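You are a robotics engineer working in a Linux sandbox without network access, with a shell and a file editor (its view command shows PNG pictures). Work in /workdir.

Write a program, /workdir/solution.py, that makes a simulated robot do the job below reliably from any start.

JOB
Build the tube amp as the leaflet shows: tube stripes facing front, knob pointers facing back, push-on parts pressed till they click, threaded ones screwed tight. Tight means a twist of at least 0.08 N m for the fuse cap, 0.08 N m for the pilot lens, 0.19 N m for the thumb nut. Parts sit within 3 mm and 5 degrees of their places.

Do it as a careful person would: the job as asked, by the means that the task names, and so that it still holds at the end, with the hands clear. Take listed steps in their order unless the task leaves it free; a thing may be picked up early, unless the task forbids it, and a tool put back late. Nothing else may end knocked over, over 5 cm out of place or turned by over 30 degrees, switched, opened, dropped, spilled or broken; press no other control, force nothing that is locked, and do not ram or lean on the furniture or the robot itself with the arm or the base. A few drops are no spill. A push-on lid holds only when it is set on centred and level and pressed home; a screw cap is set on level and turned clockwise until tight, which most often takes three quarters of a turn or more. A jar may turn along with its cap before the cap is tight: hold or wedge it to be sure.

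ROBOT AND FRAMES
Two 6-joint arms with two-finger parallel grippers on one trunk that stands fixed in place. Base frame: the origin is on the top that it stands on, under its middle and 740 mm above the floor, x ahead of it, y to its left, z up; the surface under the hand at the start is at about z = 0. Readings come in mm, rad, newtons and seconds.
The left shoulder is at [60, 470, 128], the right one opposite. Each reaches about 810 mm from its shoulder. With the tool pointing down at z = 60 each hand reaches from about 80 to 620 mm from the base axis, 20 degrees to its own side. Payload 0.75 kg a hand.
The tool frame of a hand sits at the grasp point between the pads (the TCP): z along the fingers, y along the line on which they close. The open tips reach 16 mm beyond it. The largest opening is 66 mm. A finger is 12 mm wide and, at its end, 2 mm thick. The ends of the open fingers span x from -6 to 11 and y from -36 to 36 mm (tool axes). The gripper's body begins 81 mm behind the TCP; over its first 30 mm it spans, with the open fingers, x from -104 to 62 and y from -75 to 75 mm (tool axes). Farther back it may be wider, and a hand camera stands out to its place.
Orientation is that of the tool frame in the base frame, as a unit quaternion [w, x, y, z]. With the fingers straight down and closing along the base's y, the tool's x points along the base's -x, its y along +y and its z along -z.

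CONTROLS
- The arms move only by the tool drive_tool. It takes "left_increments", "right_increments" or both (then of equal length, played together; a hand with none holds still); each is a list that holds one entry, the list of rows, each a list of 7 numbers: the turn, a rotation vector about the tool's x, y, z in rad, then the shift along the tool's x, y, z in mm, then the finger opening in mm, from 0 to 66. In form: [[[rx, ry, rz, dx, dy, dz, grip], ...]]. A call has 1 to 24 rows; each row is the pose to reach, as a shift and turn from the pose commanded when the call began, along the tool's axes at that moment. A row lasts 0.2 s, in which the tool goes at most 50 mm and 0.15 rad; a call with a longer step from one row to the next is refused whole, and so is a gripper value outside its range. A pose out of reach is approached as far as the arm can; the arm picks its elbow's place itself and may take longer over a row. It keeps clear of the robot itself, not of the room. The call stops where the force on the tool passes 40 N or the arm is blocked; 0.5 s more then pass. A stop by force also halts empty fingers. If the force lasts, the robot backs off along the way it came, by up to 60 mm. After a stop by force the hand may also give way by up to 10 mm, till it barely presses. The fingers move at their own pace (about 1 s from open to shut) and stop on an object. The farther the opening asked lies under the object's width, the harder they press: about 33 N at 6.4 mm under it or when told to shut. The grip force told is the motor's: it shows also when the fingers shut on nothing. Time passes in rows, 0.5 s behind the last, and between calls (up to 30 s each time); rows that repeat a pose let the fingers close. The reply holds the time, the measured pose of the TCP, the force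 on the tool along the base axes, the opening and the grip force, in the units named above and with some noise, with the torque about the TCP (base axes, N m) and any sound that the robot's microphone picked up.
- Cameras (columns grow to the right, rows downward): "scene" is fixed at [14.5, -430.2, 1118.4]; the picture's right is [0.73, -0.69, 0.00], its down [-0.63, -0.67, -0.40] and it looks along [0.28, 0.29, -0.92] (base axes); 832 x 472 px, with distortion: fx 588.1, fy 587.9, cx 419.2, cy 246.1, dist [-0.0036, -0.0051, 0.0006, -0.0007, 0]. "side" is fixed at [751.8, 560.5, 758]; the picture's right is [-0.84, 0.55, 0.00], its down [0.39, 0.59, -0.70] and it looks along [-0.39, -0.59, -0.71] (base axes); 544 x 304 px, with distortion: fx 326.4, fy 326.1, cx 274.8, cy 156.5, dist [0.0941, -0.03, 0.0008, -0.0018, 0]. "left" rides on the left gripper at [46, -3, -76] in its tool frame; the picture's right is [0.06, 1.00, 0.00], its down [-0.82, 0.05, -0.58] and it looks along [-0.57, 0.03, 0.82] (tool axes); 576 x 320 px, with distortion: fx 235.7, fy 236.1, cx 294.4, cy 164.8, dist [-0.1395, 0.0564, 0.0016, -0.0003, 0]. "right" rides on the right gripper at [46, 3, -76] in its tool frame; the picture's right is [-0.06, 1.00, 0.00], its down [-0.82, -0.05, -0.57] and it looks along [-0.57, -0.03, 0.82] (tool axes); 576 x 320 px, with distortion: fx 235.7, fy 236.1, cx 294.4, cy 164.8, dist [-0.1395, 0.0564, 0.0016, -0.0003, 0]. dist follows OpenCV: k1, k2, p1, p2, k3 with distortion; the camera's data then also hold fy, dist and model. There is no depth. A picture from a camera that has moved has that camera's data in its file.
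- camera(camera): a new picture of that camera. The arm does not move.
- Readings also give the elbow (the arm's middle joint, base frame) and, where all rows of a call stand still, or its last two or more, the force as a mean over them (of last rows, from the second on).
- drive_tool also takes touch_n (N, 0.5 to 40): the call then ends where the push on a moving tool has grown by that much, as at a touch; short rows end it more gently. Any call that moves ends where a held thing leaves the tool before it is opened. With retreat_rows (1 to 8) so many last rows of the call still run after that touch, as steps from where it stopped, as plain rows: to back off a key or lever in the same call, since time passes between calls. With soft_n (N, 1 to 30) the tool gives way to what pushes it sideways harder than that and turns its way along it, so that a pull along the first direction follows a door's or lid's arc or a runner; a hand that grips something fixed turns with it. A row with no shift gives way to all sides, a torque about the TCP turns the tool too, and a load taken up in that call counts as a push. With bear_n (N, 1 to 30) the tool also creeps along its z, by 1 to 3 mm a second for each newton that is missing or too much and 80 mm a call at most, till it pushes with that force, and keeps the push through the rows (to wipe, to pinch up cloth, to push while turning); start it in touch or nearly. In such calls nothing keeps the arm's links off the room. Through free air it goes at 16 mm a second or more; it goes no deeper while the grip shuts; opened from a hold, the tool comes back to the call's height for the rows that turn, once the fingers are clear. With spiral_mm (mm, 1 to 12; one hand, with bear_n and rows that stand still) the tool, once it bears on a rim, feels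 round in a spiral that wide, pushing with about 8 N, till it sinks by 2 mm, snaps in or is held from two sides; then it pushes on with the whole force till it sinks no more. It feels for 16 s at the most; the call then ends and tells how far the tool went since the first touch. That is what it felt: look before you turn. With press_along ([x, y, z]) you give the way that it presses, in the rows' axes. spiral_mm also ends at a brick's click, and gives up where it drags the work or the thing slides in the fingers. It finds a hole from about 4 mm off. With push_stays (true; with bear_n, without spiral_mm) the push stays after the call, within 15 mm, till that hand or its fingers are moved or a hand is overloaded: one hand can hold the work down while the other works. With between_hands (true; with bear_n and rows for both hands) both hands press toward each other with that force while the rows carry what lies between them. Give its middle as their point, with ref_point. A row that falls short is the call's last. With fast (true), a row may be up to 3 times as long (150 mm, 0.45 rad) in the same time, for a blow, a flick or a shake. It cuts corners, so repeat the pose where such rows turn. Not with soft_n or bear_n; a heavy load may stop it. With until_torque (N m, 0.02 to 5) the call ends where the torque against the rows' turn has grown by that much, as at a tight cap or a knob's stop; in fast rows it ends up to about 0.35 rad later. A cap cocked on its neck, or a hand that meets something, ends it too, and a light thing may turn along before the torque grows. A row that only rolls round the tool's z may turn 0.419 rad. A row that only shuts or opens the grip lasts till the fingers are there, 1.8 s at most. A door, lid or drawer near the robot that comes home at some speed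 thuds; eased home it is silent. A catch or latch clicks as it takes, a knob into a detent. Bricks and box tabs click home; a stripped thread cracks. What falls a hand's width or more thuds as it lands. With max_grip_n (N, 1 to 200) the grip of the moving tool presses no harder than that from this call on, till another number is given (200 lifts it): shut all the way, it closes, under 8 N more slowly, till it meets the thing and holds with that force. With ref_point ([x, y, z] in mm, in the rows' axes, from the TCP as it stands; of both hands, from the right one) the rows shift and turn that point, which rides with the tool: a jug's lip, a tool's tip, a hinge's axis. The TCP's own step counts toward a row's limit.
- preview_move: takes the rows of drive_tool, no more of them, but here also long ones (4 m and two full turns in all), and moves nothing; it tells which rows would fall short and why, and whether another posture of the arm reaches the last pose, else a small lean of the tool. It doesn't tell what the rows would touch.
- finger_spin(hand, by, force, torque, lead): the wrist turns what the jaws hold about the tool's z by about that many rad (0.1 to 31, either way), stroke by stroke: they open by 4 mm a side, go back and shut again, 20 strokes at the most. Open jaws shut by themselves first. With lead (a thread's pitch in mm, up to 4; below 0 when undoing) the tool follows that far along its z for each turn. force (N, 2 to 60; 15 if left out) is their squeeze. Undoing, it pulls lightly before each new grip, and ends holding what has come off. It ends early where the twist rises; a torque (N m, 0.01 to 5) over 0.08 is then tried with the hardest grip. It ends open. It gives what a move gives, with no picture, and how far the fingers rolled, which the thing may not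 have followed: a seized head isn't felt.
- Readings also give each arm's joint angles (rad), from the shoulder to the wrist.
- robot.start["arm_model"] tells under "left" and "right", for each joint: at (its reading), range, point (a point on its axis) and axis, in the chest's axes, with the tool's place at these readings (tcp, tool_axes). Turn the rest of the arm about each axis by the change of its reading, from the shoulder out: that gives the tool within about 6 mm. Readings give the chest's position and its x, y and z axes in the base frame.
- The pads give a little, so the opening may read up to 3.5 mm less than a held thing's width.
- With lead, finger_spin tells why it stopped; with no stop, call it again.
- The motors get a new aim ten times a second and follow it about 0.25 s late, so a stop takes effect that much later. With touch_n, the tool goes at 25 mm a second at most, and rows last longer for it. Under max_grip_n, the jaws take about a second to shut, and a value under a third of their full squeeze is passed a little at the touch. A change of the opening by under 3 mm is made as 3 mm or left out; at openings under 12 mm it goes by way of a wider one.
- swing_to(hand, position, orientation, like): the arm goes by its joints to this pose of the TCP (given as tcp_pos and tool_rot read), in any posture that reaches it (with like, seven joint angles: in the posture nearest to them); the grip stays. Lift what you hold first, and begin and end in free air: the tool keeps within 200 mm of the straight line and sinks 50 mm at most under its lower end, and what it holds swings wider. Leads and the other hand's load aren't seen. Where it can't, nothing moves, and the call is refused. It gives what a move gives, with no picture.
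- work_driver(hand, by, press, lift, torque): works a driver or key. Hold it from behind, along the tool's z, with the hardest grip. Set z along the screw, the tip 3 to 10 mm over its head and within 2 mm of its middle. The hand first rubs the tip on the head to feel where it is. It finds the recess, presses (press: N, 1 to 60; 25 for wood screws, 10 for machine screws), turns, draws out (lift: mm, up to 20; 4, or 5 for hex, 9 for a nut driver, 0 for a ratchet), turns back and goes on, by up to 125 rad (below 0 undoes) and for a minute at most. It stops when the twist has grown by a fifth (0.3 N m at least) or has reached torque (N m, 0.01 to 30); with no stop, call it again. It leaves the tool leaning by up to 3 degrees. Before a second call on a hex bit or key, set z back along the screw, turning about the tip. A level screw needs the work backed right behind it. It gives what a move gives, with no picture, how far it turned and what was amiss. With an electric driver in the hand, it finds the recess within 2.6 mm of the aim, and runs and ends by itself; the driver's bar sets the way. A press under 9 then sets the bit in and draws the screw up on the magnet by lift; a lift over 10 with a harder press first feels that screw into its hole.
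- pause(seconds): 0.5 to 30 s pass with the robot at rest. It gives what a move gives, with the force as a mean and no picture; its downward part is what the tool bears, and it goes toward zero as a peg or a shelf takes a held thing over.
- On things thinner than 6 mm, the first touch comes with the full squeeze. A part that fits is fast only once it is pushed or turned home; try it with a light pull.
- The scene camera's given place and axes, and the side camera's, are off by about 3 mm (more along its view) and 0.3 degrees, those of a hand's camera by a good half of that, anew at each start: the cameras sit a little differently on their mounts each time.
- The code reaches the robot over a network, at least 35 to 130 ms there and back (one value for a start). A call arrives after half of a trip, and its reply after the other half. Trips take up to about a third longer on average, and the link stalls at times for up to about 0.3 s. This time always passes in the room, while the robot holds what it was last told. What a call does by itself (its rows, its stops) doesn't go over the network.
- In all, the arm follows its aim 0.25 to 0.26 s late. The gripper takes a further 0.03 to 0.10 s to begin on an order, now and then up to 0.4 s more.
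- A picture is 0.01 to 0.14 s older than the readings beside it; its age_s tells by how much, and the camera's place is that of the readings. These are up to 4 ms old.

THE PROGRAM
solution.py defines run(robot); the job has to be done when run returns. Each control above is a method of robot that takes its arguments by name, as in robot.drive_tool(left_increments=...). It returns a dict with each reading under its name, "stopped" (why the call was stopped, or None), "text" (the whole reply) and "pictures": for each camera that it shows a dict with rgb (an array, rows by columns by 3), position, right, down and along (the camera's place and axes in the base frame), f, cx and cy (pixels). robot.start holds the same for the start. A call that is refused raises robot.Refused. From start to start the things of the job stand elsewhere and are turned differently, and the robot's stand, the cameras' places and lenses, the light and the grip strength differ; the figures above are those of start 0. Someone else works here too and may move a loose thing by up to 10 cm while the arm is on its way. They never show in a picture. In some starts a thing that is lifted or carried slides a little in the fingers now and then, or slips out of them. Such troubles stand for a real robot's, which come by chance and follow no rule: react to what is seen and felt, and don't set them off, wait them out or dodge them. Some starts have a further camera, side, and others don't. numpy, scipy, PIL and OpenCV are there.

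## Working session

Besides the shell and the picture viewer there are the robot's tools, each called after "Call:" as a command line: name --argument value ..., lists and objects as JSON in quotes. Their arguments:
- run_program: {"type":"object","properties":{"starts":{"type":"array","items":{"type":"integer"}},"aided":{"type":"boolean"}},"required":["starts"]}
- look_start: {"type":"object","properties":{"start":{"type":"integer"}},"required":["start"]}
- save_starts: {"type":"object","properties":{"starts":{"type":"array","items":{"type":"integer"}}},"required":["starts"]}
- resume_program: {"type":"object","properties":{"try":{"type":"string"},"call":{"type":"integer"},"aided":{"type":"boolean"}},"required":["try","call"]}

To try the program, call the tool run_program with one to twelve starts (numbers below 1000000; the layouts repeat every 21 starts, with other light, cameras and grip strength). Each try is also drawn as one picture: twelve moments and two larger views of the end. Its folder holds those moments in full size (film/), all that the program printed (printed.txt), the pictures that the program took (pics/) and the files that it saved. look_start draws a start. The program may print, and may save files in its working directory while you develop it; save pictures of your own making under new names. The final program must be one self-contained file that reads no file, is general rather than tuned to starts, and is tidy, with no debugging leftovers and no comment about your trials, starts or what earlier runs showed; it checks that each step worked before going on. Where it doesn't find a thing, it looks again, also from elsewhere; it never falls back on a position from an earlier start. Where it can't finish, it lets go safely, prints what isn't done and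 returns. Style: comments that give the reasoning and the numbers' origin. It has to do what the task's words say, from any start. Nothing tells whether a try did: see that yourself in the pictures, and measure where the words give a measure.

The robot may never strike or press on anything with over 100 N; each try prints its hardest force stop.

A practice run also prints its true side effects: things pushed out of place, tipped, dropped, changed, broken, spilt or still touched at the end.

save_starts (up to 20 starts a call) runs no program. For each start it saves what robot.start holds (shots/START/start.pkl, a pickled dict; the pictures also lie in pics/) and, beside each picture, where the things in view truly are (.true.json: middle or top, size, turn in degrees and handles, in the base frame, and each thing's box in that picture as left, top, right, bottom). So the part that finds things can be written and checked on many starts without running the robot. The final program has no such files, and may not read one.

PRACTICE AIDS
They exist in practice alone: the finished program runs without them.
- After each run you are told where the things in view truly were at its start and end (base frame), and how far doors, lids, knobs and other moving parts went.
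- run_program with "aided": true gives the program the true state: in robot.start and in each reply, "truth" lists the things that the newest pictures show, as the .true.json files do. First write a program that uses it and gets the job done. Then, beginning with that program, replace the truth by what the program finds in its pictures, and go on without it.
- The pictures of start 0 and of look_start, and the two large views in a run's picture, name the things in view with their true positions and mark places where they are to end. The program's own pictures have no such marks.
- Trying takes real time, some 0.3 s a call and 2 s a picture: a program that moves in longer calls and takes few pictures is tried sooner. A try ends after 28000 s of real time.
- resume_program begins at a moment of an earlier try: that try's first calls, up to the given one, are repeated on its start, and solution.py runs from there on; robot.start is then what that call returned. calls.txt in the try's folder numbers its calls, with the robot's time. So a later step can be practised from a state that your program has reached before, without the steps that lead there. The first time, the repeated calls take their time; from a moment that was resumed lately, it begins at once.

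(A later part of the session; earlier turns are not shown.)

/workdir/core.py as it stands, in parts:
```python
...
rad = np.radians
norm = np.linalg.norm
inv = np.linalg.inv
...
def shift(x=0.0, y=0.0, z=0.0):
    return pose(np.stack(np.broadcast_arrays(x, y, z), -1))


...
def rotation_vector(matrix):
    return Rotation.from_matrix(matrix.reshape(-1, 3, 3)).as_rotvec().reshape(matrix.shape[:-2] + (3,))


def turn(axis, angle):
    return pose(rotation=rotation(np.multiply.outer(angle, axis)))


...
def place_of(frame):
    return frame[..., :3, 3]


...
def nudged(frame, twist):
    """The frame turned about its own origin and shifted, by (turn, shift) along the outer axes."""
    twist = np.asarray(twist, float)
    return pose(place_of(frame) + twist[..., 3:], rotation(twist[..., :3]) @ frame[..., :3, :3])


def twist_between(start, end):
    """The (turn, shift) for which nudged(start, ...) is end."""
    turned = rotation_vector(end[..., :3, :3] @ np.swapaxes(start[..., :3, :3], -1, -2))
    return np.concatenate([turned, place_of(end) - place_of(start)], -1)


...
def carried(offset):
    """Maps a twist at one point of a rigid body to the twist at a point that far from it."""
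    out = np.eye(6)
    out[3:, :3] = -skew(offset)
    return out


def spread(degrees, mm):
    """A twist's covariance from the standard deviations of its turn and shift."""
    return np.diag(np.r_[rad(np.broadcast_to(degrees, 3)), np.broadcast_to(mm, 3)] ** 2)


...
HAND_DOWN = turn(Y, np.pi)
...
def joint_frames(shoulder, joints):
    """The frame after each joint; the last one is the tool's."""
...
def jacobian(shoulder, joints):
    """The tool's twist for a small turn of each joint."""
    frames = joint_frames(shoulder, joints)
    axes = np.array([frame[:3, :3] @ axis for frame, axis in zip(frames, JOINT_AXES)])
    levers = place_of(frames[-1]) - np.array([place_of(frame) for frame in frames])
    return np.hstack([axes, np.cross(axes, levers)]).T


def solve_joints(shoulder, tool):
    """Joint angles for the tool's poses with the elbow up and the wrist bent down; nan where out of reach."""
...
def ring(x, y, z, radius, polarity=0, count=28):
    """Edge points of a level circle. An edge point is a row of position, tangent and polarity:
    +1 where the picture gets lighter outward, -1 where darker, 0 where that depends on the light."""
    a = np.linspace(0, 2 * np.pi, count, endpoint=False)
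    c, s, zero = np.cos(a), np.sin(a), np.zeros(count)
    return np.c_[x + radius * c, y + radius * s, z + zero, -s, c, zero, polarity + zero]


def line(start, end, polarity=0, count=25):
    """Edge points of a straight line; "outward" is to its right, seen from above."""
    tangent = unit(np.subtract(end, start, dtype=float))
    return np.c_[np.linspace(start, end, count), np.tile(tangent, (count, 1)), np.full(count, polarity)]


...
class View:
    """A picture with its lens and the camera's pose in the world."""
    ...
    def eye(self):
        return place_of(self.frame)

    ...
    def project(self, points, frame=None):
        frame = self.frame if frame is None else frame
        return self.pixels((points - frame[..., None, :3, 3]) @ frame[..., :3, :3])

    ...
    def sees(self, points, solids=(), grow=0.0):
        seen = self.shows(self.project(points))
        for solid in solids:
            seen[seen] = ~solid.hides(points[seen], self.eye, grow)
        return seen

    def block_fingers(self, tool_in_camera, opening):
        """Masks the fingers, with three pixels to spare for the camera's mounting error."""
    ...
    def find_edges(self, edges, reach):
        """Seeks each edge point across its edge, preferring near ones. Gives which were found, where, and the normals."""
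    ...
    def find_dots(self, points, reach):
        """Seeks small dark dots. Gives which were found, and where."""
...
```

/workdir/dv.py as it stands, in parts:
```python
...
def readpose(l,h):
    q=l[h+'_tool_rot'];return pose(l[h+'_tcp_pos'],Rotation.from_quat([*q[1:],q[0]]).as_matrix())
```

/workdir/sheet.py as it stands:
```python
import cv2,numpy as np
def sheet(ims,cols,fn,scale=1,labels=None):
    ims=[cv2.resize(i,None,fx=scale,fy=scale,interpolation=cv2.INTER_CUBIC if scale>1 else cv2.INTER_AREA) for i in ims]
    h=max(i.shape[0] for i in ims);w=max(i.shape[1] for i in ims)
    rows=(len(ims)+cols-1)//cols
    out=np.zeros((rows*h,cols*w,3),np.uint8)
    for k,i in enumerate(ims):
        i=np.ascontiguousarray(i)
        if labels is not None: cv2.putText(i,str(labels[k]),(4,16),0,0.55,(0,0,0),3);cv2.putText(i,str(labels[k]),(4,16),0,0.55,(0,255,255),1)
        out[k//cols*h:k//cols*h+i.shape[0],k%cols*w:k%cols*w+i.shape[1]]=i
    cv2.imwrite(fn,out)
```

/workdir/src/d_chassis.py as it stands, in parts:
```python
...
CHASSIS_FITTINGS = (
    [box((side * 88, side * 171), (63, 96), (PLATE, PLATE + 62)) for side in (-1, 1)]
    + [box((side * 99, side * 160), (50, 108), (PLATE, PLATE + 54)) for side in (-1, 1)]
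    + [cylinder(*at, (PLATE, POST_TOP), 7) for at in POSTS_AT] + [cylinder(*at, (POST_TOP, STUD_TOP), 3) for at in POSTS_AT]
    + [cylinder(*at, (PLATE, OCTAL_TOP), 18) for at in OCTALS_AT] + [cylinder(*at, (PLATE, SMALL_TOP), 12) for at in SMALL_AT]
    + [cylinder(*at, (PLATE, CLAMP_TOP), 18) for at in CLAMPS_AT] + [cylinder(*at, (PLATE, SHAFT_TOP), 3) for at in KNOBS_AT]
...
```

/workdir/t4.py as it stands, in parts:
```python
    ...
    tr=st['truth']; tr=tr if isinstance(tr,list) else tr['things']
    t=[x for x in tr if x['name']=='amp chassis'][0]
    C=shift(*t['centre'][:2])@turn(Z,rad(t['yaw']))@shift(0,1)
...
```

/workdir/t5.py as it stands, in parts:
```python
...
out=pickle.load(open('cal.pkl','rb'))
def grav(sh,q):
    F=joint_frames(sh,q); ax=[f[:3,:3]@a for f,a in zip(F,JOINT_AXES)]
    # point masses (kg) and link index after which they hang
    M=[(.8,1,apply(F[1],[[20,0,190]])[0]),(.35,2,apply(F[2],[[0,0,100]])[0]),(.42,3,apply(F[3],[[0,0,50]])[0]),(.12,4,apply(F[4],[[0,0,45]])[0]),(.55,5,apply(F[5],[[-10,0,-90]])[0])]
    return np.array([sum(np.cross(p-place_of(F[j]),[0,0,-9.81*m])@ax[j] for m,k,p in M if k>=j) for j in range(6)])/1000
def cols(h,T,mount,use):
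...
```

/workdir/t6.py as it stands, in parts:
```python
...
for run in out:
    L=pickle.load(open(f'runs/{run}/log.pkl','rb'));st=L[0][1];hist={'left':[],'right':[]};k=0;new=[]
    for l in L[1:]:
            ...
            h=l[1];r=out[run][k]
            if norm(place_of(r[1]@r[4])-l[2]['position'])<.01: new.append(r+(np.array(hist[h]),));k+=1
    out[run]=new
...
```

```bash
cd /workdir && cat > ba2.py <<'E'
from t5 import *
import sys
P0=dict(ox=58,oz=68.8,oR=17.9,s0=-104,s1=-58,s2=-12,sy=-60.1,sz=62.4,sR=12.05,sr=6.25,srz=62.4,cx=29,cy=73.9,cz=66.6,cR=15.7,fx=-155,fy=-82.2,fz=77.7,fR=8.85,lx=157.2,ly=-82.2,lz=63.9,lR=10,lr=7.4,lrz=63.9,
 ex0=-179.3,ex1=179.3,exz=51.5,ey1=109.1,ey1z=51.5,ey0=-110,ey0z=51.5,k0=34,k1=73,k2=112,ky=-72.1,kR=16.2,kz=54.5,dR=9,dz=68.8)
names=list(P0)
def model(v):
    p=type('P',(),dict(zip(names,v)))
    G=[('oct',np.vstack([ring(x,0,p.oz,p.oR,0,40) for x in(-p.ox,0,p.ox)])),('sm',np.vstack([ring(x,p.sy,p.sz,p.sR,-1) for x in(p.s0,p.s1,p.s2)])),('smh',np.vstack([ring(x,p.sy,p.srz,p.sr,1,20) for x in(p.s0,p.s1,p.s2)])),
     ('cl',np.vstack([ring(x,p.cy,p.cz,p.cR,1,36) for x in(-p.cx,p.cx)])),('fuse',ring(p.fx,p.fy,p.fz,p.fR,0,20)),('lens',ring(p.lx,p.ly,p.lz,p.lR,0,20)),('lensi',ring(p.lx,p.ly,p.lrz,p.lr,0,20)),
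     ('ex0',line((p.ex0,105,p.exz),(p.ex0,-105,p.exz),-1)),('ex1',line((p.ex1,-105,p.exz),(p.ex1,105,p.exz),-1)),('ey1',line((170,p.ey1,p.ey1z),(-170,p.ey1,p.ey1z),-1,40)),('ey0',line((-170,p.ey0,p.ey0z),(170,p.ey0,p.ey0z),-1,40))]
    D=np.array([(x+p.kR*np.sin(a),p.ky+p.kR*np.cos(a),p.kz) for x in(p.k0,p.k1,p.k2) for a in rad(np.arange(-135,136,27))]+[(x+p.dR*np.cos(a),p.dR*np.sin(a),p.dz) for x in(-p.ox,0,p.ox) for a in rad(np.arange(-22.5,203,45))])
    return np.vstack([g[1] for g in G]),D,np.concatenate([[g[0]]*len(g[1]) for g in G])
views=[];arms=[]
for run in out:
    L=pickle.load(open(f'runs/{run}/log.pkl','rb'));st=L[0][1];tr=st['truth']; tr=tr if isinstance(tr,list) else tr['things']
    t=[x for x in tr if x['name']=='amp chassis'][0];C=shift(*t['centre'][:2])@turn(Z,rad(t['yaw']))@shift(0,1);k=0
    for l in L[1:]:
        if l[0]=='pic' and l[1]!='scene' and k<len(out[run]):
            h,T,Tt,info,mount,f=out[run][k]
            if norm(place_of(T@mount)-l[2]['position'])>.01: continue
            k+=1
            if (run,h) not in arms: arms.append((run,h))
            c,p,_=cols(h,T,mount,['joint','base','mount'])
            views.append(dict(pic=l[2],C=C,A=c,arm=arms.index((run,h)),read=T@mount,frame=Tt@mount,mount=mount,h=h,T=T))
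sig=np.array([x[1] for x in p]);sig[6:8]=rad(.1);sig[11]=.3
pv=np.array(list(P0.values()),float);nP=len(pv);nA=len(sig);xa=np.zeros((len(arms),nA))
def predict(w,x):
    sh=np.array([60,470 if w['h']=='left' else -470,128.]);q=solve_joints(sh,w['T'])
    B=shift(320,-50)@nudged(np.eye(4),x[6:12])@shift(-320,50)
    return B@joint_frames(sh,q+x[:6])[-1]@w['mount']@nudged(np.eye(4),x[12:])
Wl=inv(spread(.06,.2))
for it in range(6):
    H=np.zeros((nP+len(arms)*nA,)*2);g=np.zeros(len(H));back=[];stats=[]
    E0,D0,lab=model(pv);dM=[model(pv+1e-3*e) for e in np.eye(nP)];dE=np.array([m[0][:,:3] for m in dM]);dD=np.array([m[1] for m in dM])
    for w in views:
        v=View(w['pic']);v.block_fingers(inv(w['mount']),66);v.frame=inv(w['C'])@w['frame']
        ie=np.flatnonzero(v.sees(E0[:,:3],CHASSIS_FITTINGS));idd=np.flatnonzero(v.sees(D0,CHASSIS_FITTINGS)&(norm(D0-v.eye,axis=1)<290))
        on,uv,ac=v.find_edges(E0[ie],3 if it<2 else 2);ie=ie[on]
        if len(idd): on,du=v.find_dots(D0[idd],2);idd=idd[on]
        else: du=np.zeros((0,2))
        def res(E,D,F): 
            a=((uv-v.project(E[...,ie,:3],F))*ac).sum(-1);b=1.5*(du-v.project(D[...,idd,:],F));return np.concatenate([a,b.reshape(b.shape[:-2]+(-1,))],-1)
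        r=res(E0,D0,v.frame);Jp=(r-res(dE,dD,v.frame)).T/1e-3;Jc=(r-res(E0,D0,inv(w['C'])@nudged(w['frame'],1e-4*np.eye(6)))).T/1e-4
        wt=1/(1+(r/.4)**2)/.7**2;stats+=list(zip(lab[ie],r[:len(ie)]))
        e=twist_between(predict(w,xa[w['arm']]),w['frame']);w['e']=e;A=w['A']
        idx=np.r_[:nP,nP+w['arm']*nA+np.arange(nA)]
        Hgg=np.zeros((nP+nA,)*2);Hgg[:nP,:nP]=Jp.T@(Jp*wt[:,None]);Hgg[nP:,nP:]=A.T@Wl@A
        Hgc=np.vstack([Jp.T@(Jc*wt[:,None]),-A.T@Wl]);Hcc=Jc.T@(Jc*wt[:,None])+Wl;gg=np.r_[Jp.T@(wt*r),A.T@Wl@e];gc=Jc.T@(wt*r)-Wl@e
        Hi=inv(Hcc);H[np.ix_(idx,idx)]+=Hgg-Hgc@Hi@Hgc.T;g[idx]+=gg-Hgc@Hi@gc;back.append((idx,Hi,Hgc,gc))
    pr=np.r_[np.full(nP,1/9.),np.tile(1/sig**2,len(arms))];H+=np.diag(pr);g-=pr*np.r_[pv-list(P0.values()),xa.ravel()]
    d=np.linalg.solve(H,g);pv+=d[:nP];xa+=d[nP:].reshape(xa.shape)
    for w,(idx,Hi,Hgc,gc) in zip(views,back): w['frame']=nudged(w['frame'],Hi@(gc-Hgc.T@d[idx]))
    e=np.array([w['e'] for w in views]);print(it,np.degrees(e[:,:3].std(0)),e[:,3:].std(0),np.median(np.abs([s[1] for s in stats])))
print({n:round(float(x),2) for n,x in zip(names,pv)})
for n in dict.fromkeys(lab):
    r=np.array([s[1] for s in stats if s[0]==n]);print(n,len(r),np.percentile(r,[10,25,50,75,90]))
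for a,x in zip(arms,xa): print(a,np.degrees(x[:9]),x[9:12],np.degrees(x[12:15]),x[15:])
pickle.dump((views,pv),open('ba2.pkl','wb'))
E
time python3 ba2.py
```

```text
0 [1.9  1.31 2.48] [3.52 3.51 3.05] 0.27521151304244446
1 [0.04 0.06 0.05] [0.17 0.18 0.19] 0.23040989041327728
2 [0.03 0.03 0.03] [0.1  0.11 0.11] 0.21436090022324403
3 [0.03 0.03 0.03] [0.1  0.1  0.11] 0.21080505102870778
4 [0.03 0.03 0.02] [0.1  0.1  0.11] 0.20929634571076527
5 [0.03 0.03 0.02] [0.09 0.1  0.11] 0.20825919508931773
{'ox': 58.01, 'oz': 70.43, 'oR': 17.82, 's0': -104.0, 's1': -57.98, 's2': -11.99, 'sy': -60.01, 'sz': 64.44, 'sR': 12.09, 'sr': 6.17, 'srz': 63.46, 'cx': 29.0, 'cy': 74.03, 'cz': 67.89, 'cR': 15.67, 'fx': -154.99, 'fy': -81.93, 'fz': 78.96, 'fR': 8.87, 'lx': 157.03, 'ly': -82.05, 'lz': 65.54, 'lR': 10.05, 'lr': 7.46, 'lrz': 65.9, 'ex0': -178.8, 'ex1': 178.85, 'exz': 53.5, 'ey1': 110.12, 'ey1z': 51.95, 'ey0': -110.1, 'ey0z': 51.99, 'k0': 34.01, 'k1': 73.05, 'k2': 111.99, 'ky': -72.05, 'kR': 16.19, 'kz': 56.06, 'dR': 8.9, 'dz': 70.97}
oct 28298 [-0.37 -0.17 -0.01  0.18  0.55]
sm 17981 [-0.39 -0.18  0.03  0.22  0.38]
smh 13087 [-0.49 -0.26 -0.05  0.13  0.36]
cl 14357 [-0.86 -0.32  0.01  0.39  1.09]
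fuse 2471 [-0.77 -0.34 -0.02  0.24  0.57]
lens 3197 [-1.13 -0.47 -0.05  0.32  0.66]
lensi 3187 [-1.06 -0.34  0.05  0.54  1.38]
ex0 2118 [-0.22 -0.12 -0.02  0.11  0.28]
ex1 2578 [-0.25 -0.13 -0.    0.15  0.37]
ey1 3844 [-0.44 -0.15  0.01  0.21  0.72]
ey0 6989 [-0.41 -0.14  0.01  0.2   0.73]
('010_start0', 'left') [ 0.23  0.09  0.31  0.53  0.56  2.16  0.19 -0.33 -0.47] [ 0.84 -1.26  0.11] [-0.06 -0.01  0.01] [ 0.82  0.54 -0.23]
('010_start0', 'right') [-0.21  0.27 -0.25 -0.76  1.82  2.19 -0.1  -0.04  0.32] [ 2.01  2.95 -0.28] [-0.09  0.    0.02] [ 1.19  0.68 -2.27]
('010_start1', 'left') [ 1.09  0.15 -0.11 -1.08  2.75 -0.24  0.14 -0.   -0.71] [ 2.36 -4.03 -0.11] [-0.03  0.23  0.16] [ 0.3   0.16 -1.77]
('010_start1', 'right') [-0.49  0.05  0.17  0.2   0.72 -1.21 -0.1  -0.2   0.4 ] [0.26 0.05 0.26] [-0.01  0.12  0.07] [-0.18 -0.14  0.82]
('010_start9', 'left') [-0.25  0.42 -0.72  2.27  3.09  5.82 -0.03  0.1  -0.84] [ 2.36 -3.99 -0.08] [ 0.04 -0.09  0.02] [-0.89 -0.56  0.33]
('010_start9', 'right') [-0.59 -0.22  0.2   1.7  -0.55  0.2  -0.09  0.01 -0.12] [-1.22 -1.9  -0.08] [-0.05  0.15  0.11] [-0.59  0.67 -2.52]
real	0m25.857s
user	0m48.568s
sys	0m1.476s
```

```bash
cd /workdir && cat > t8.py <<'E'
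from t5 import *
out=pickle.load(open('cal2.pkl','rb'))
np.set_printoptions(precision=1)
im=np.full((2*300,3*560,3),255,np.uint8)
for ci,(run,h) in enumerate([(r,h) for r in out for h in('left','right')]):
    H=[r for r in out[run] if r[0]==h][-1][6];sh=np.array([60,470 if h=='left' else -470,128.])
    c,q=H[:,0],H[:,1];e=(c-q)[1:];dq=np.diff(q,axis=0);G=np.array([grav(sh,x) for x in q[1:]])
    s=''
    for j in range(6):
        m=np.abs(dq[:,j])>.004;A=np.c_[np.sign(dq[m,j]),np.ones(m.sum()),G[m,j],np.sign(dq[m,j])*np.abs(G[m,j])]
        if j in(0,5):A=A[:,:2]
        x=np.linalg.lstsq(A,e[m,j],rcond=None)[0];s+=f' | {x*1000} {1000*np.std(e[m,j]-A@x):.1f}'
        for a,b in zip(dq[:,j],e[:,j]):
            cv2.circle(im,(int(j%3*560+280+np.sign(a)*np.log1p(abs(a)/.002)*35),int(j//3*300+150-b*(6000 if j<3 else 3000))),2,[(255,0,0),(0,160,0),(0,0,255),(0,0,0),(200,0,200),(0,180,180)][ci],-1)
    print(run[4:],h,s)
for j in range(6): cv2.line(im,(j%3*560,j//3*300+150),(j%3*560+550,j//3*300+150),(0,0,0));cv2.line(im,(j%3*560+280,j//3*300),(j%3*560+280,j//3*300+290),(0,0,0))
cv2.imwrite('v/a.png',im)
E
python3 t8.py
```

```text
start0 left  | [2.1 1.4] 2.0 | [10.3 10.7 -4.2  1.3] 4.8 | [-50.7 106.1 -29.4  16.3] 9.7 | [  2.7  -2.8 -13.9   3.7] 4.3 | [  3.3 -10.8  -9.8  -2.9] 5.8 | [5.5 2.3] 5.9
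start0 right  | [1.4 1.9] 3.7 | [21.4 29.7 -6.3 -0.8] 8.2 | [-95.8 133.1 -37.2  30.4] 11.5 | [  1.8   1.5 -28.2   8.2] 7.0 | [  3.3 -19.5  -4.   -6.1] 6.7 | [ 1.6 -2.6] 10.8
start1 left  | [2.8 1. ] 2.7 | [10.8 17.  -4.7  1. ] 6.1 | [-35.3 103.1 -28.6  11.4] 7.8 | [  3.7  -1.4 -29.1  -2.4] 8.6 | [  3.5 -11.2  -6.6   0.2] 6.1 | [1.  0.1] 12.0
start1 right  | [1.2 1.2] 2.7 | [ 6.6 15.3 -4.1  1.8] 3.9 | [ 1.8 -2.7  2.9  1.2] 6.3 | [  2.4   1.1 -12.3   3.5] 4.5 | [  3.  -17.8 -13.5  -0.9] 4.0 | [ 1.4 -4.3] 6.9
start9 left  | [3.1 0.4] 1.5 | [32.  17.6 -5.  -2.1] 7.3 | [-160.2  241.8  -69.4   49.5] 10.5 | [  4.6  -1.3 -14.2  -6.6] 4.6 | [  3.6 -14.9   2.9   2.1] 6.9 | [ 4.  -1.2] 7.5
start9 right  | [ 2.2 -0.6] 2.6 | [20.2 11.8 -3.7 -0.8] 5.3 | [-81.5  88.5 -24.2  25.9] 8.3 | [ 1.2  3.5 -3.   9.1] 5.2 | [  2.1 -13.1  -8.4  12. ] 4.7 | [ 1.9 -3.8] 7.4
```

View /workdir/v/a.png

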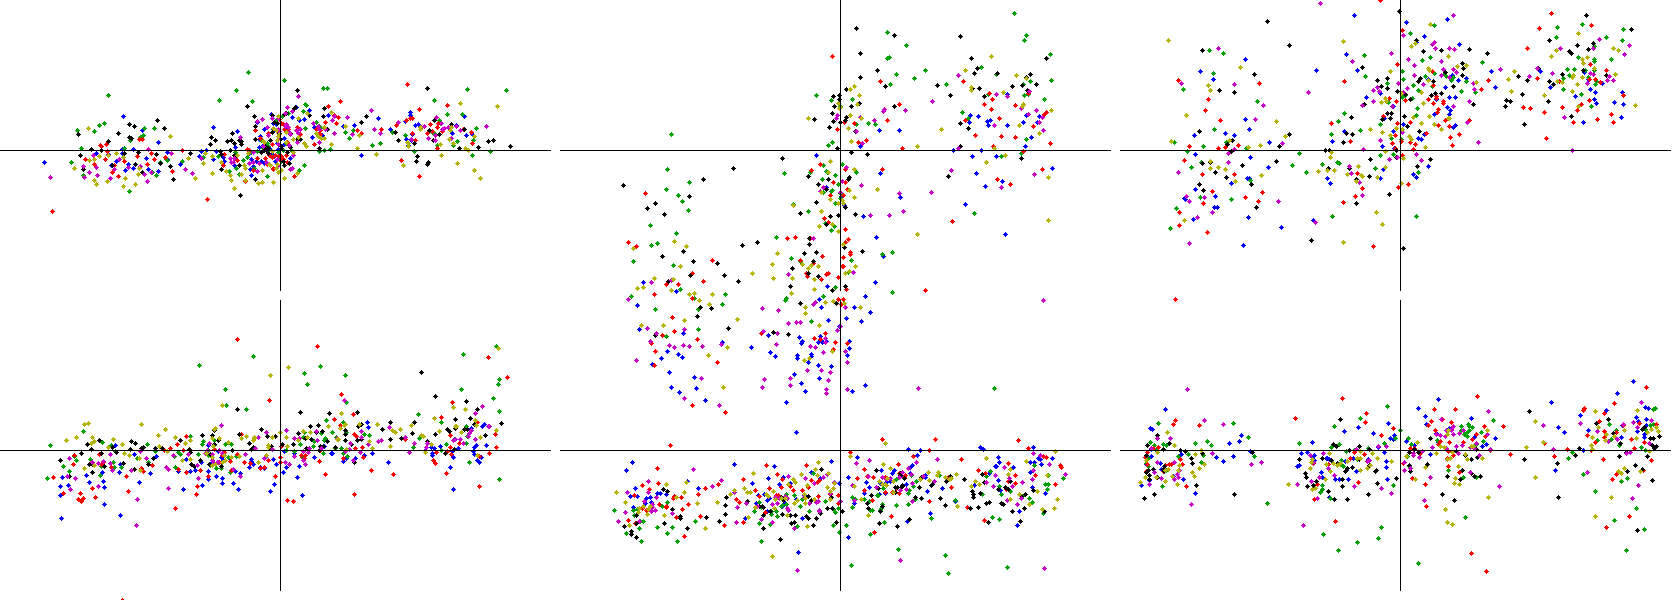

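```bash
cd /workdir && cat > t8.py <<'E'
from t5 import *
out=pickle.load(open('cal2.pkl','rb'))
np.set_printoptions(precision=1)
im=np.full((2*300,3*560,3),255,np.uint8)
for ci,(run,h) in enumerate([(r,h) for r in out for h in('left','right')]):
    st=pickle.load(open(f'runs/{run}/log.pkl','rb'))[0][1];T0=readpose(st,h)
    H=[r for r in out[run] if r[0]==h][-1][6];sh=np.array([60,470 if h=='left' else -470,128.])
    c,q=H[:,0],H[:,1];e=(c-q)[1:];dq=np.diff(q,axis=0);G=np.array([grav(sh,x) for x in q[1:]])
    D=np.array([np.linalg.solve(jacobian(sh,x),carried(place_of(joint_frames(sh,x)[-1])-place_of(T0))) for x in c[1:]])
    rows=[];b=[];idx=[]
    for j in range(6):
        for k in np.flatnonzero(np.abs(dq[:,j])>.004):
            r=np.zeros(6+18);r[:6]=-D[k,j];s=np.sign(dq[k,j]);r[6+j]=s
            if j in(1,2,3,4):r[12+j]=G[k,j]
            if j in(1,):r[18+j]=s*abs(G[k,j])
            rows.append(r);b.append(e[k,j]);idx.append(j)
    A=np.array(rows);b=np.array(b);idx=np.array(idx);x=np.linalg.lstsq(A,b,rcond=None)[0];r=b-A@x
    print(run[4:],h,'D',x[:3]*1e3,x[3:6],'read',rotation_vector(T0[:3,:3]@HAND_DOWN[:3,:3].T)*1e3,'fr',x[6:12]*1e3,'g',x[13:17]*1e3,round(x[19]*1e3,1),'res',np.array([r[idx==j].std()*1e3 for j in range(6)]))
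    e=e+D@x[:6]-G*x[12:18]
    for j in range(6):
        for a,b in zip(dq[:,j],e[:,j]):
            cv2.circle(im,(int(j%3*560+280+np.sign(a)*np.log1p(abs(a)/.002)*35),int(j//3*300+150-b*(4000 if j in(1,2) else 10000))),2,[(255,0,0),(0,160,0),(0,0,255),(0,0,0),(200,0,200),(0,180,180)][ci],-1)
for j in range(6): cv2.line(im,(j%3*560,j//3*300+150),(j%3*560+550,j//3*300+150),(0,0,0));cv2.line(im,(j%3*560+280,j//3*300),(j%3*560+280,j//3*300+290),(0,0,0))
cv2.imwrite('v/a.png',im)
E
python3 t8.py
```

```text
start0 left D [-4.8 -5.2 -1. ] [-0.8  0.7  6.2] read [ 8.  8. -2.] fr [ 2.4 16.7  6.6  2.8  3.4  4.9] g [ -3.5  -1.9 -15.5  -6.5] 0.7 res [1.9 4.4 7.  3.1 4.4 4.3]
start0 right D [10.3 -7.9  3.6] [-0.4 -1.1 12.2] read [-12.   8.   2.] fr [ 2.4 10.3  7.9  2.5  3.6  3.7] g [ -3.4  -3.2 -13.   -6.7] 1.2 res [2.3 4.9 6.  3.6 4.7 4.2]
start1 left D [-3.7 -5.  -1.3] [-0.9  1.3  6.8] read [ 8.  6. -2.] fr [ 3.1 10.9  5.8  2.1  4.3  2.9] g [-3.4 -1.6 -8.3 -3.8] 1.1 res [2.6 5.6 6.3 4.4 5.  5.1]
start1 right D [ 6.8 -4.6  0.9] [-1.3 -2.2  9.7] read [-12.   8.  -0.] fr [2.3 8.5 7.3 2.5 3.2 2.7] g [ -3.7  -1.7 -12.5  -5.8] 1.6 res [2.4 2.6 4.  3.3 3.5 4.9]
start9 left D [-2.9 -2.9 -0.2] [ 0.1 -0.2  5.4] read [8. 8. 0.] fr [ 3.2 34.7  7.9  3.3  4.2  4.3] g [ -2.1  -3.2 -13.5  -5.2] -2.6 res [1.5 6.6 7.8 2.8 5.  3.4]
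start9 right D [ 6.9 -8.1  1.4] [-0.6 -0.8  8.1] read [-10.   6.   2.] fr [ 2.8 22.1  6.7  2.6  3.5  4. ] g [ -3.   -2.  -10.5 -15.3] -0.7 res [2.  6.  6.5 2.9 3.8 4.6]
```

View /workdir/v/a.png

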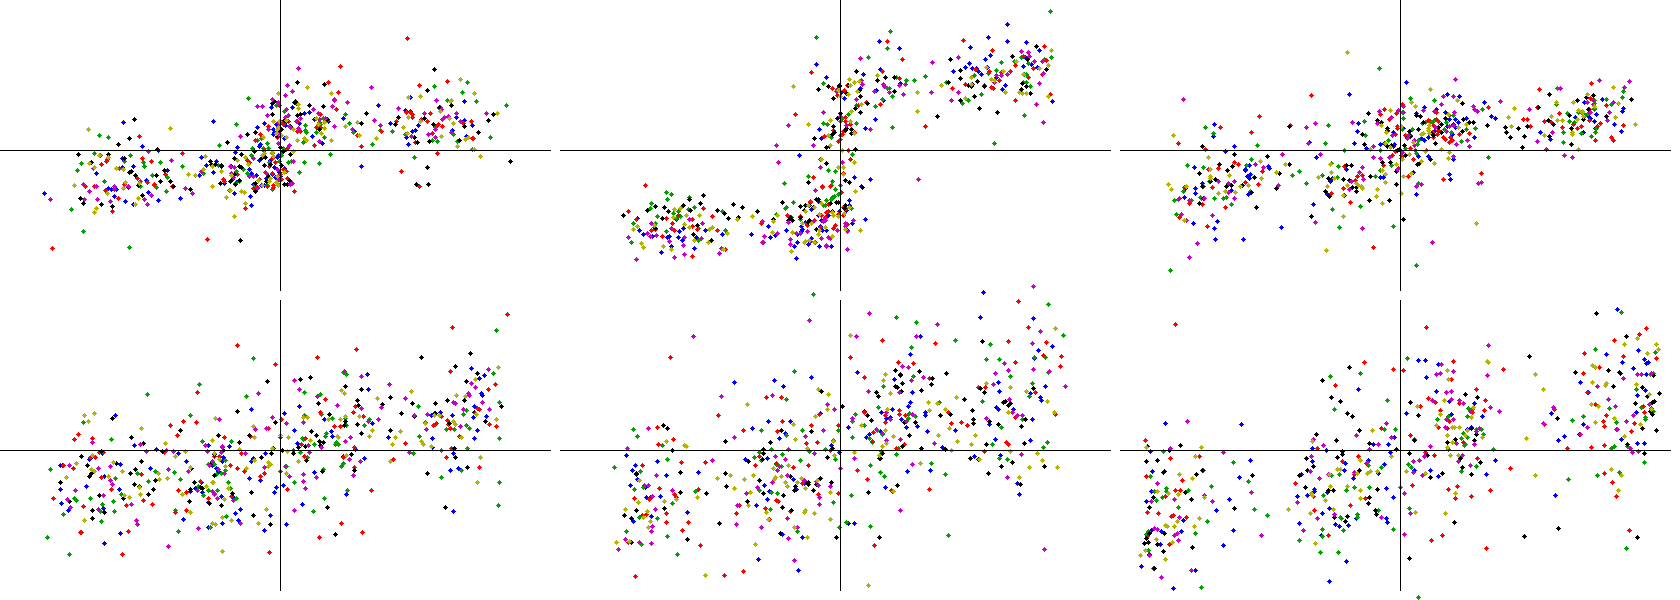

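```bash
cd /workdir
python3 - <<'E'
import pickle
L=pickle.load(open('runs/009_start2/log.pkl','rb'))
for l in L[:9]:
    t=l[2].get('truth'); t=t if isinstance(t,list) else t['things']
    print(l[0],[(x['name']) for x in t])
t=L[0][2]['truth']; print(t)
E
```

```text
lens ['amp chassis', 'tube guard', 'small tube', 'tube shield', 'small tube', 'tube shield', 'small tube', 'tube shield', 'power tube', 'power tube', 'rectifier tube', 'filter capacitor', 'filter capacitor', 'amp knob', 'amp knob', 'amp knob']
lens ['amp chassis', 'tube guard', 'small tube', 'tube shield', 'small tube', 'tube shield', 'small tube', 'tube shield', 'power tube', 'power tube', 'rectifier tube', 'filter capacitor', 'filter capacitor', 'amp knob', 'amp knob', 'amp knob']
lens ['amp chassis', 'tube guard', 'small tube', 'tube shield', 'small tube', 'tube shield', 'small tube', 'tube shield', 'power tube', 'power tube', 'rectifier tube', 'filter capacitor', 'filter capacitor', 'amp knob', 'amp knob', 'amp knob']
fuse ['amp chassis', 'tube guard', 'small tube', 'tube shield', 'small tube', 'tube shield', 'small tube', 'tube shield', 'power tube', 'power tube', 'rectifier tube', 'filter capacitor', 'filter capacitor', 'amp knob', 'amp knob', 'amp knob']
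fuse ['amp chassis', 'tube guard', 'small tube', 'tube shield', 'small tube', 'tube shield', 'small tube', 'tube shield', 'power tube', 'power tube', 'rectifier tube', 'filter capacitor', 'filter capacitor', 'amp knob', 'amp knob', 'amp knob']
nut ['amp chassis', 'tube guard', 'small tube', 'tube shield', 'small tube', 'tube shield', 'small tube', 'tube shield', 'power tube', 'power tube', 'rectifier tube', 'filter capacitor', 'filter capacitor', 'amp knob', 'amp knob', 'amp knob']
knob ['amp chassis', 'tube guard', 'small tube', 'tube shield', 'small tube', 'tube shield', 'small tube', 'tube shield', 'power tube', 'power tube', 'rectifier tube', 'filter capacitor', 'filter capacitor', 'amp knob', 'amp knob', 'amp knob']
guard ['amp chassis', 'tube guard', 'small tube', 'tube shield', 'small tube', 'tube shield', 'small tube', 'tube shield', 'power tube', 'power tube', 'rectifier tube', 'filter capacitor', 'filter capacitor', 'amp knob', 'amp knob', 'amp knob']
guard ['amp chassis', 'tube guard', 'small tube', 'tube shield', 'small tube', 'tube shield', 'small tube', 'tube shield', 'power tube', 'power tube', 'rectifier tube', 'filter capacitor', 'filter capacitor', 'amp knob', 'amp knob', 'amp knob']
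[{'name': 'amp chassis', 'centre': [325.0, -75.0, 90.0], 'size': [368.0, 222.0, 180.0], 'yaw': -90.0, 'tilt': 0, 'foot_top_z': [0.0, 180.0]}, {'name': 'tube guard', 'centre': [340.0, -455.0, 24.0], 'size': [236.0, 46.0, 8.0], 'yaw': 0.0, 'tilt': 0, 'foot_top_z': [20.0, 28.0]}, {'name': 'small tube', 'centre': [244.0, 307.0, 38.0], 'size': [21.0, 21.0, 55.0], 'yaw': -90.0, 'tilt': 0, 'foot_top_z': [10.0, 65.0]}, {'name': 'tube shield', 'centre': [418.0, 159.0, 23.0], 'size': [30.0, 30.0, 62.0], 'yaw': -138.0, 'tilt': 91, 'foot_top_z': [4.0, 42.0]}, {'name': 'small tube', 'centre': [244.0, 245.0, 38.0], 'size': [21.0, 21.0, 55.0], 'yaw': -90.0, 'tilt': 0, 'foot_top_z': [10.0, 65.0]}, {'name': 'tube shield', 'centre': [352.0, 297.0, 23.0], 'size': [30.0, 30.0, 62.0], 'yaw': -177.0, 'tilt': 90, 'foot_top_z': [2.0, 45.0]}, {'name': 'small tube', 'centre': [244.0, 183.0, 38.0], 'size': [21.0, 21.0, 55.0], 'yaw': -90.0, 'tilt': 0, 'foot_top_z': [10.0, 65.0]}, {'name': 'tube shield', 'centre': [352.0, 151.0, 23.0], 'size': [30.0, 30.0, 62.0], 'yaw': -123.0, 'tilt': 91, 'foot_top_z': [4.0, 42.0]}, {'name': 'power tube', 'centre': [308.0, 245.0, 56.0], 'size': [32.0, 32.0, 92.0], 'yaw': -65.0, 'tilt': 0, 'foot_top_z': [10.0, 102.0]}, {'name': 'power tube', 'centre': [242.0, 126.0, 15.0], 'size': [32.0, 32.0, 92.0], 'yaw': 91.0, 'tilt': 92, 'foot_top_z': [-4.0, 35.0]}, {'name': 'rectifier tube', 'centre': [308.0, 307.0, 52.0], 'size': [32.0, 32.0, 84.0], 'yaw': -75.0, 'tilt': 0, 'foot_top_z': [10.0, 94.0]}, {'name': 'filter capacitor', 'centre': [428.0, 249.0, 22.0], 'size': [28.0, 28.0, 76.0], 'yaw': -120.0, 'tilt': 90, 'foot_top_z': [7.0, 37.0]}, {'name': 'filter capacitor', 'centre': [429.0, 324.0, 22.0], 'size': [28.0, 28.0, 76.0], 'yaw': -155.0, 'tilt': 90, 'foot_top_z': [6.0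, 38.0]}, {'name': 'amp knob', 'centre': [247.0, -314.0, 17.0], 'size': [22.0, 22.0, 18.0], 'yaw': -143.0, 'tilt': 0, 'foot_top_z': [8.0, 26.0]}, {'name': 'amp knob', 'centre': [305.0, -327.0, 17.0], 'size': [22.0, 22.0, 18.0], 'yaw': -60.0, 'tilt': 0, 'foot_top_z': [8.0, 26.0]}, {'name': 'amp knob', 'centre': [365.0, -327.0, 17.0], 'size': [22.0, 22.0, 18.0], 'yaw': -20.0, 'tilt': 0, 'foot_top_z': [8.0, 26.0]}]
```

```bash
cd /workdir && cat > t3.py <<'E'
from dv import *
ims=[]
for r in('010_start0','010_start9'):
    L=pickle.load(open(f'runs/{r}/log.pkl','rb'))
    ims+=[l[2]['rgb'][...,::-1] for l in L if l[0]=='pic' and l[1]=='scene']
    ims.append(L[0][1]['pictures']['side']['rgb'][...,::-1])
    for c in('scene','side'):print({k:v for k,v in L[0][1]['pictures'][c].items() if k in('position','along')})
sheet(ims,2,'v/a.png',1)
E
python3 t3.py
```

```text
{'position': array([  14.5, -430.2, 1118.4]), 'along': array([ 0.28,  0.29, -0.92])}
{'position': array([751.8, 560.5, 758. ]), 'along': array([-0.39, -0.59, -0.71])}
{'position': array([ -25.4, -224.1, 1162.3]), 'along': array([ 0.33,  0.12, -0.94])}
{'position': array([-206. , -749.8,  815.2]), 'along': array([ 0.49,  0.57, -0.66])}
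```

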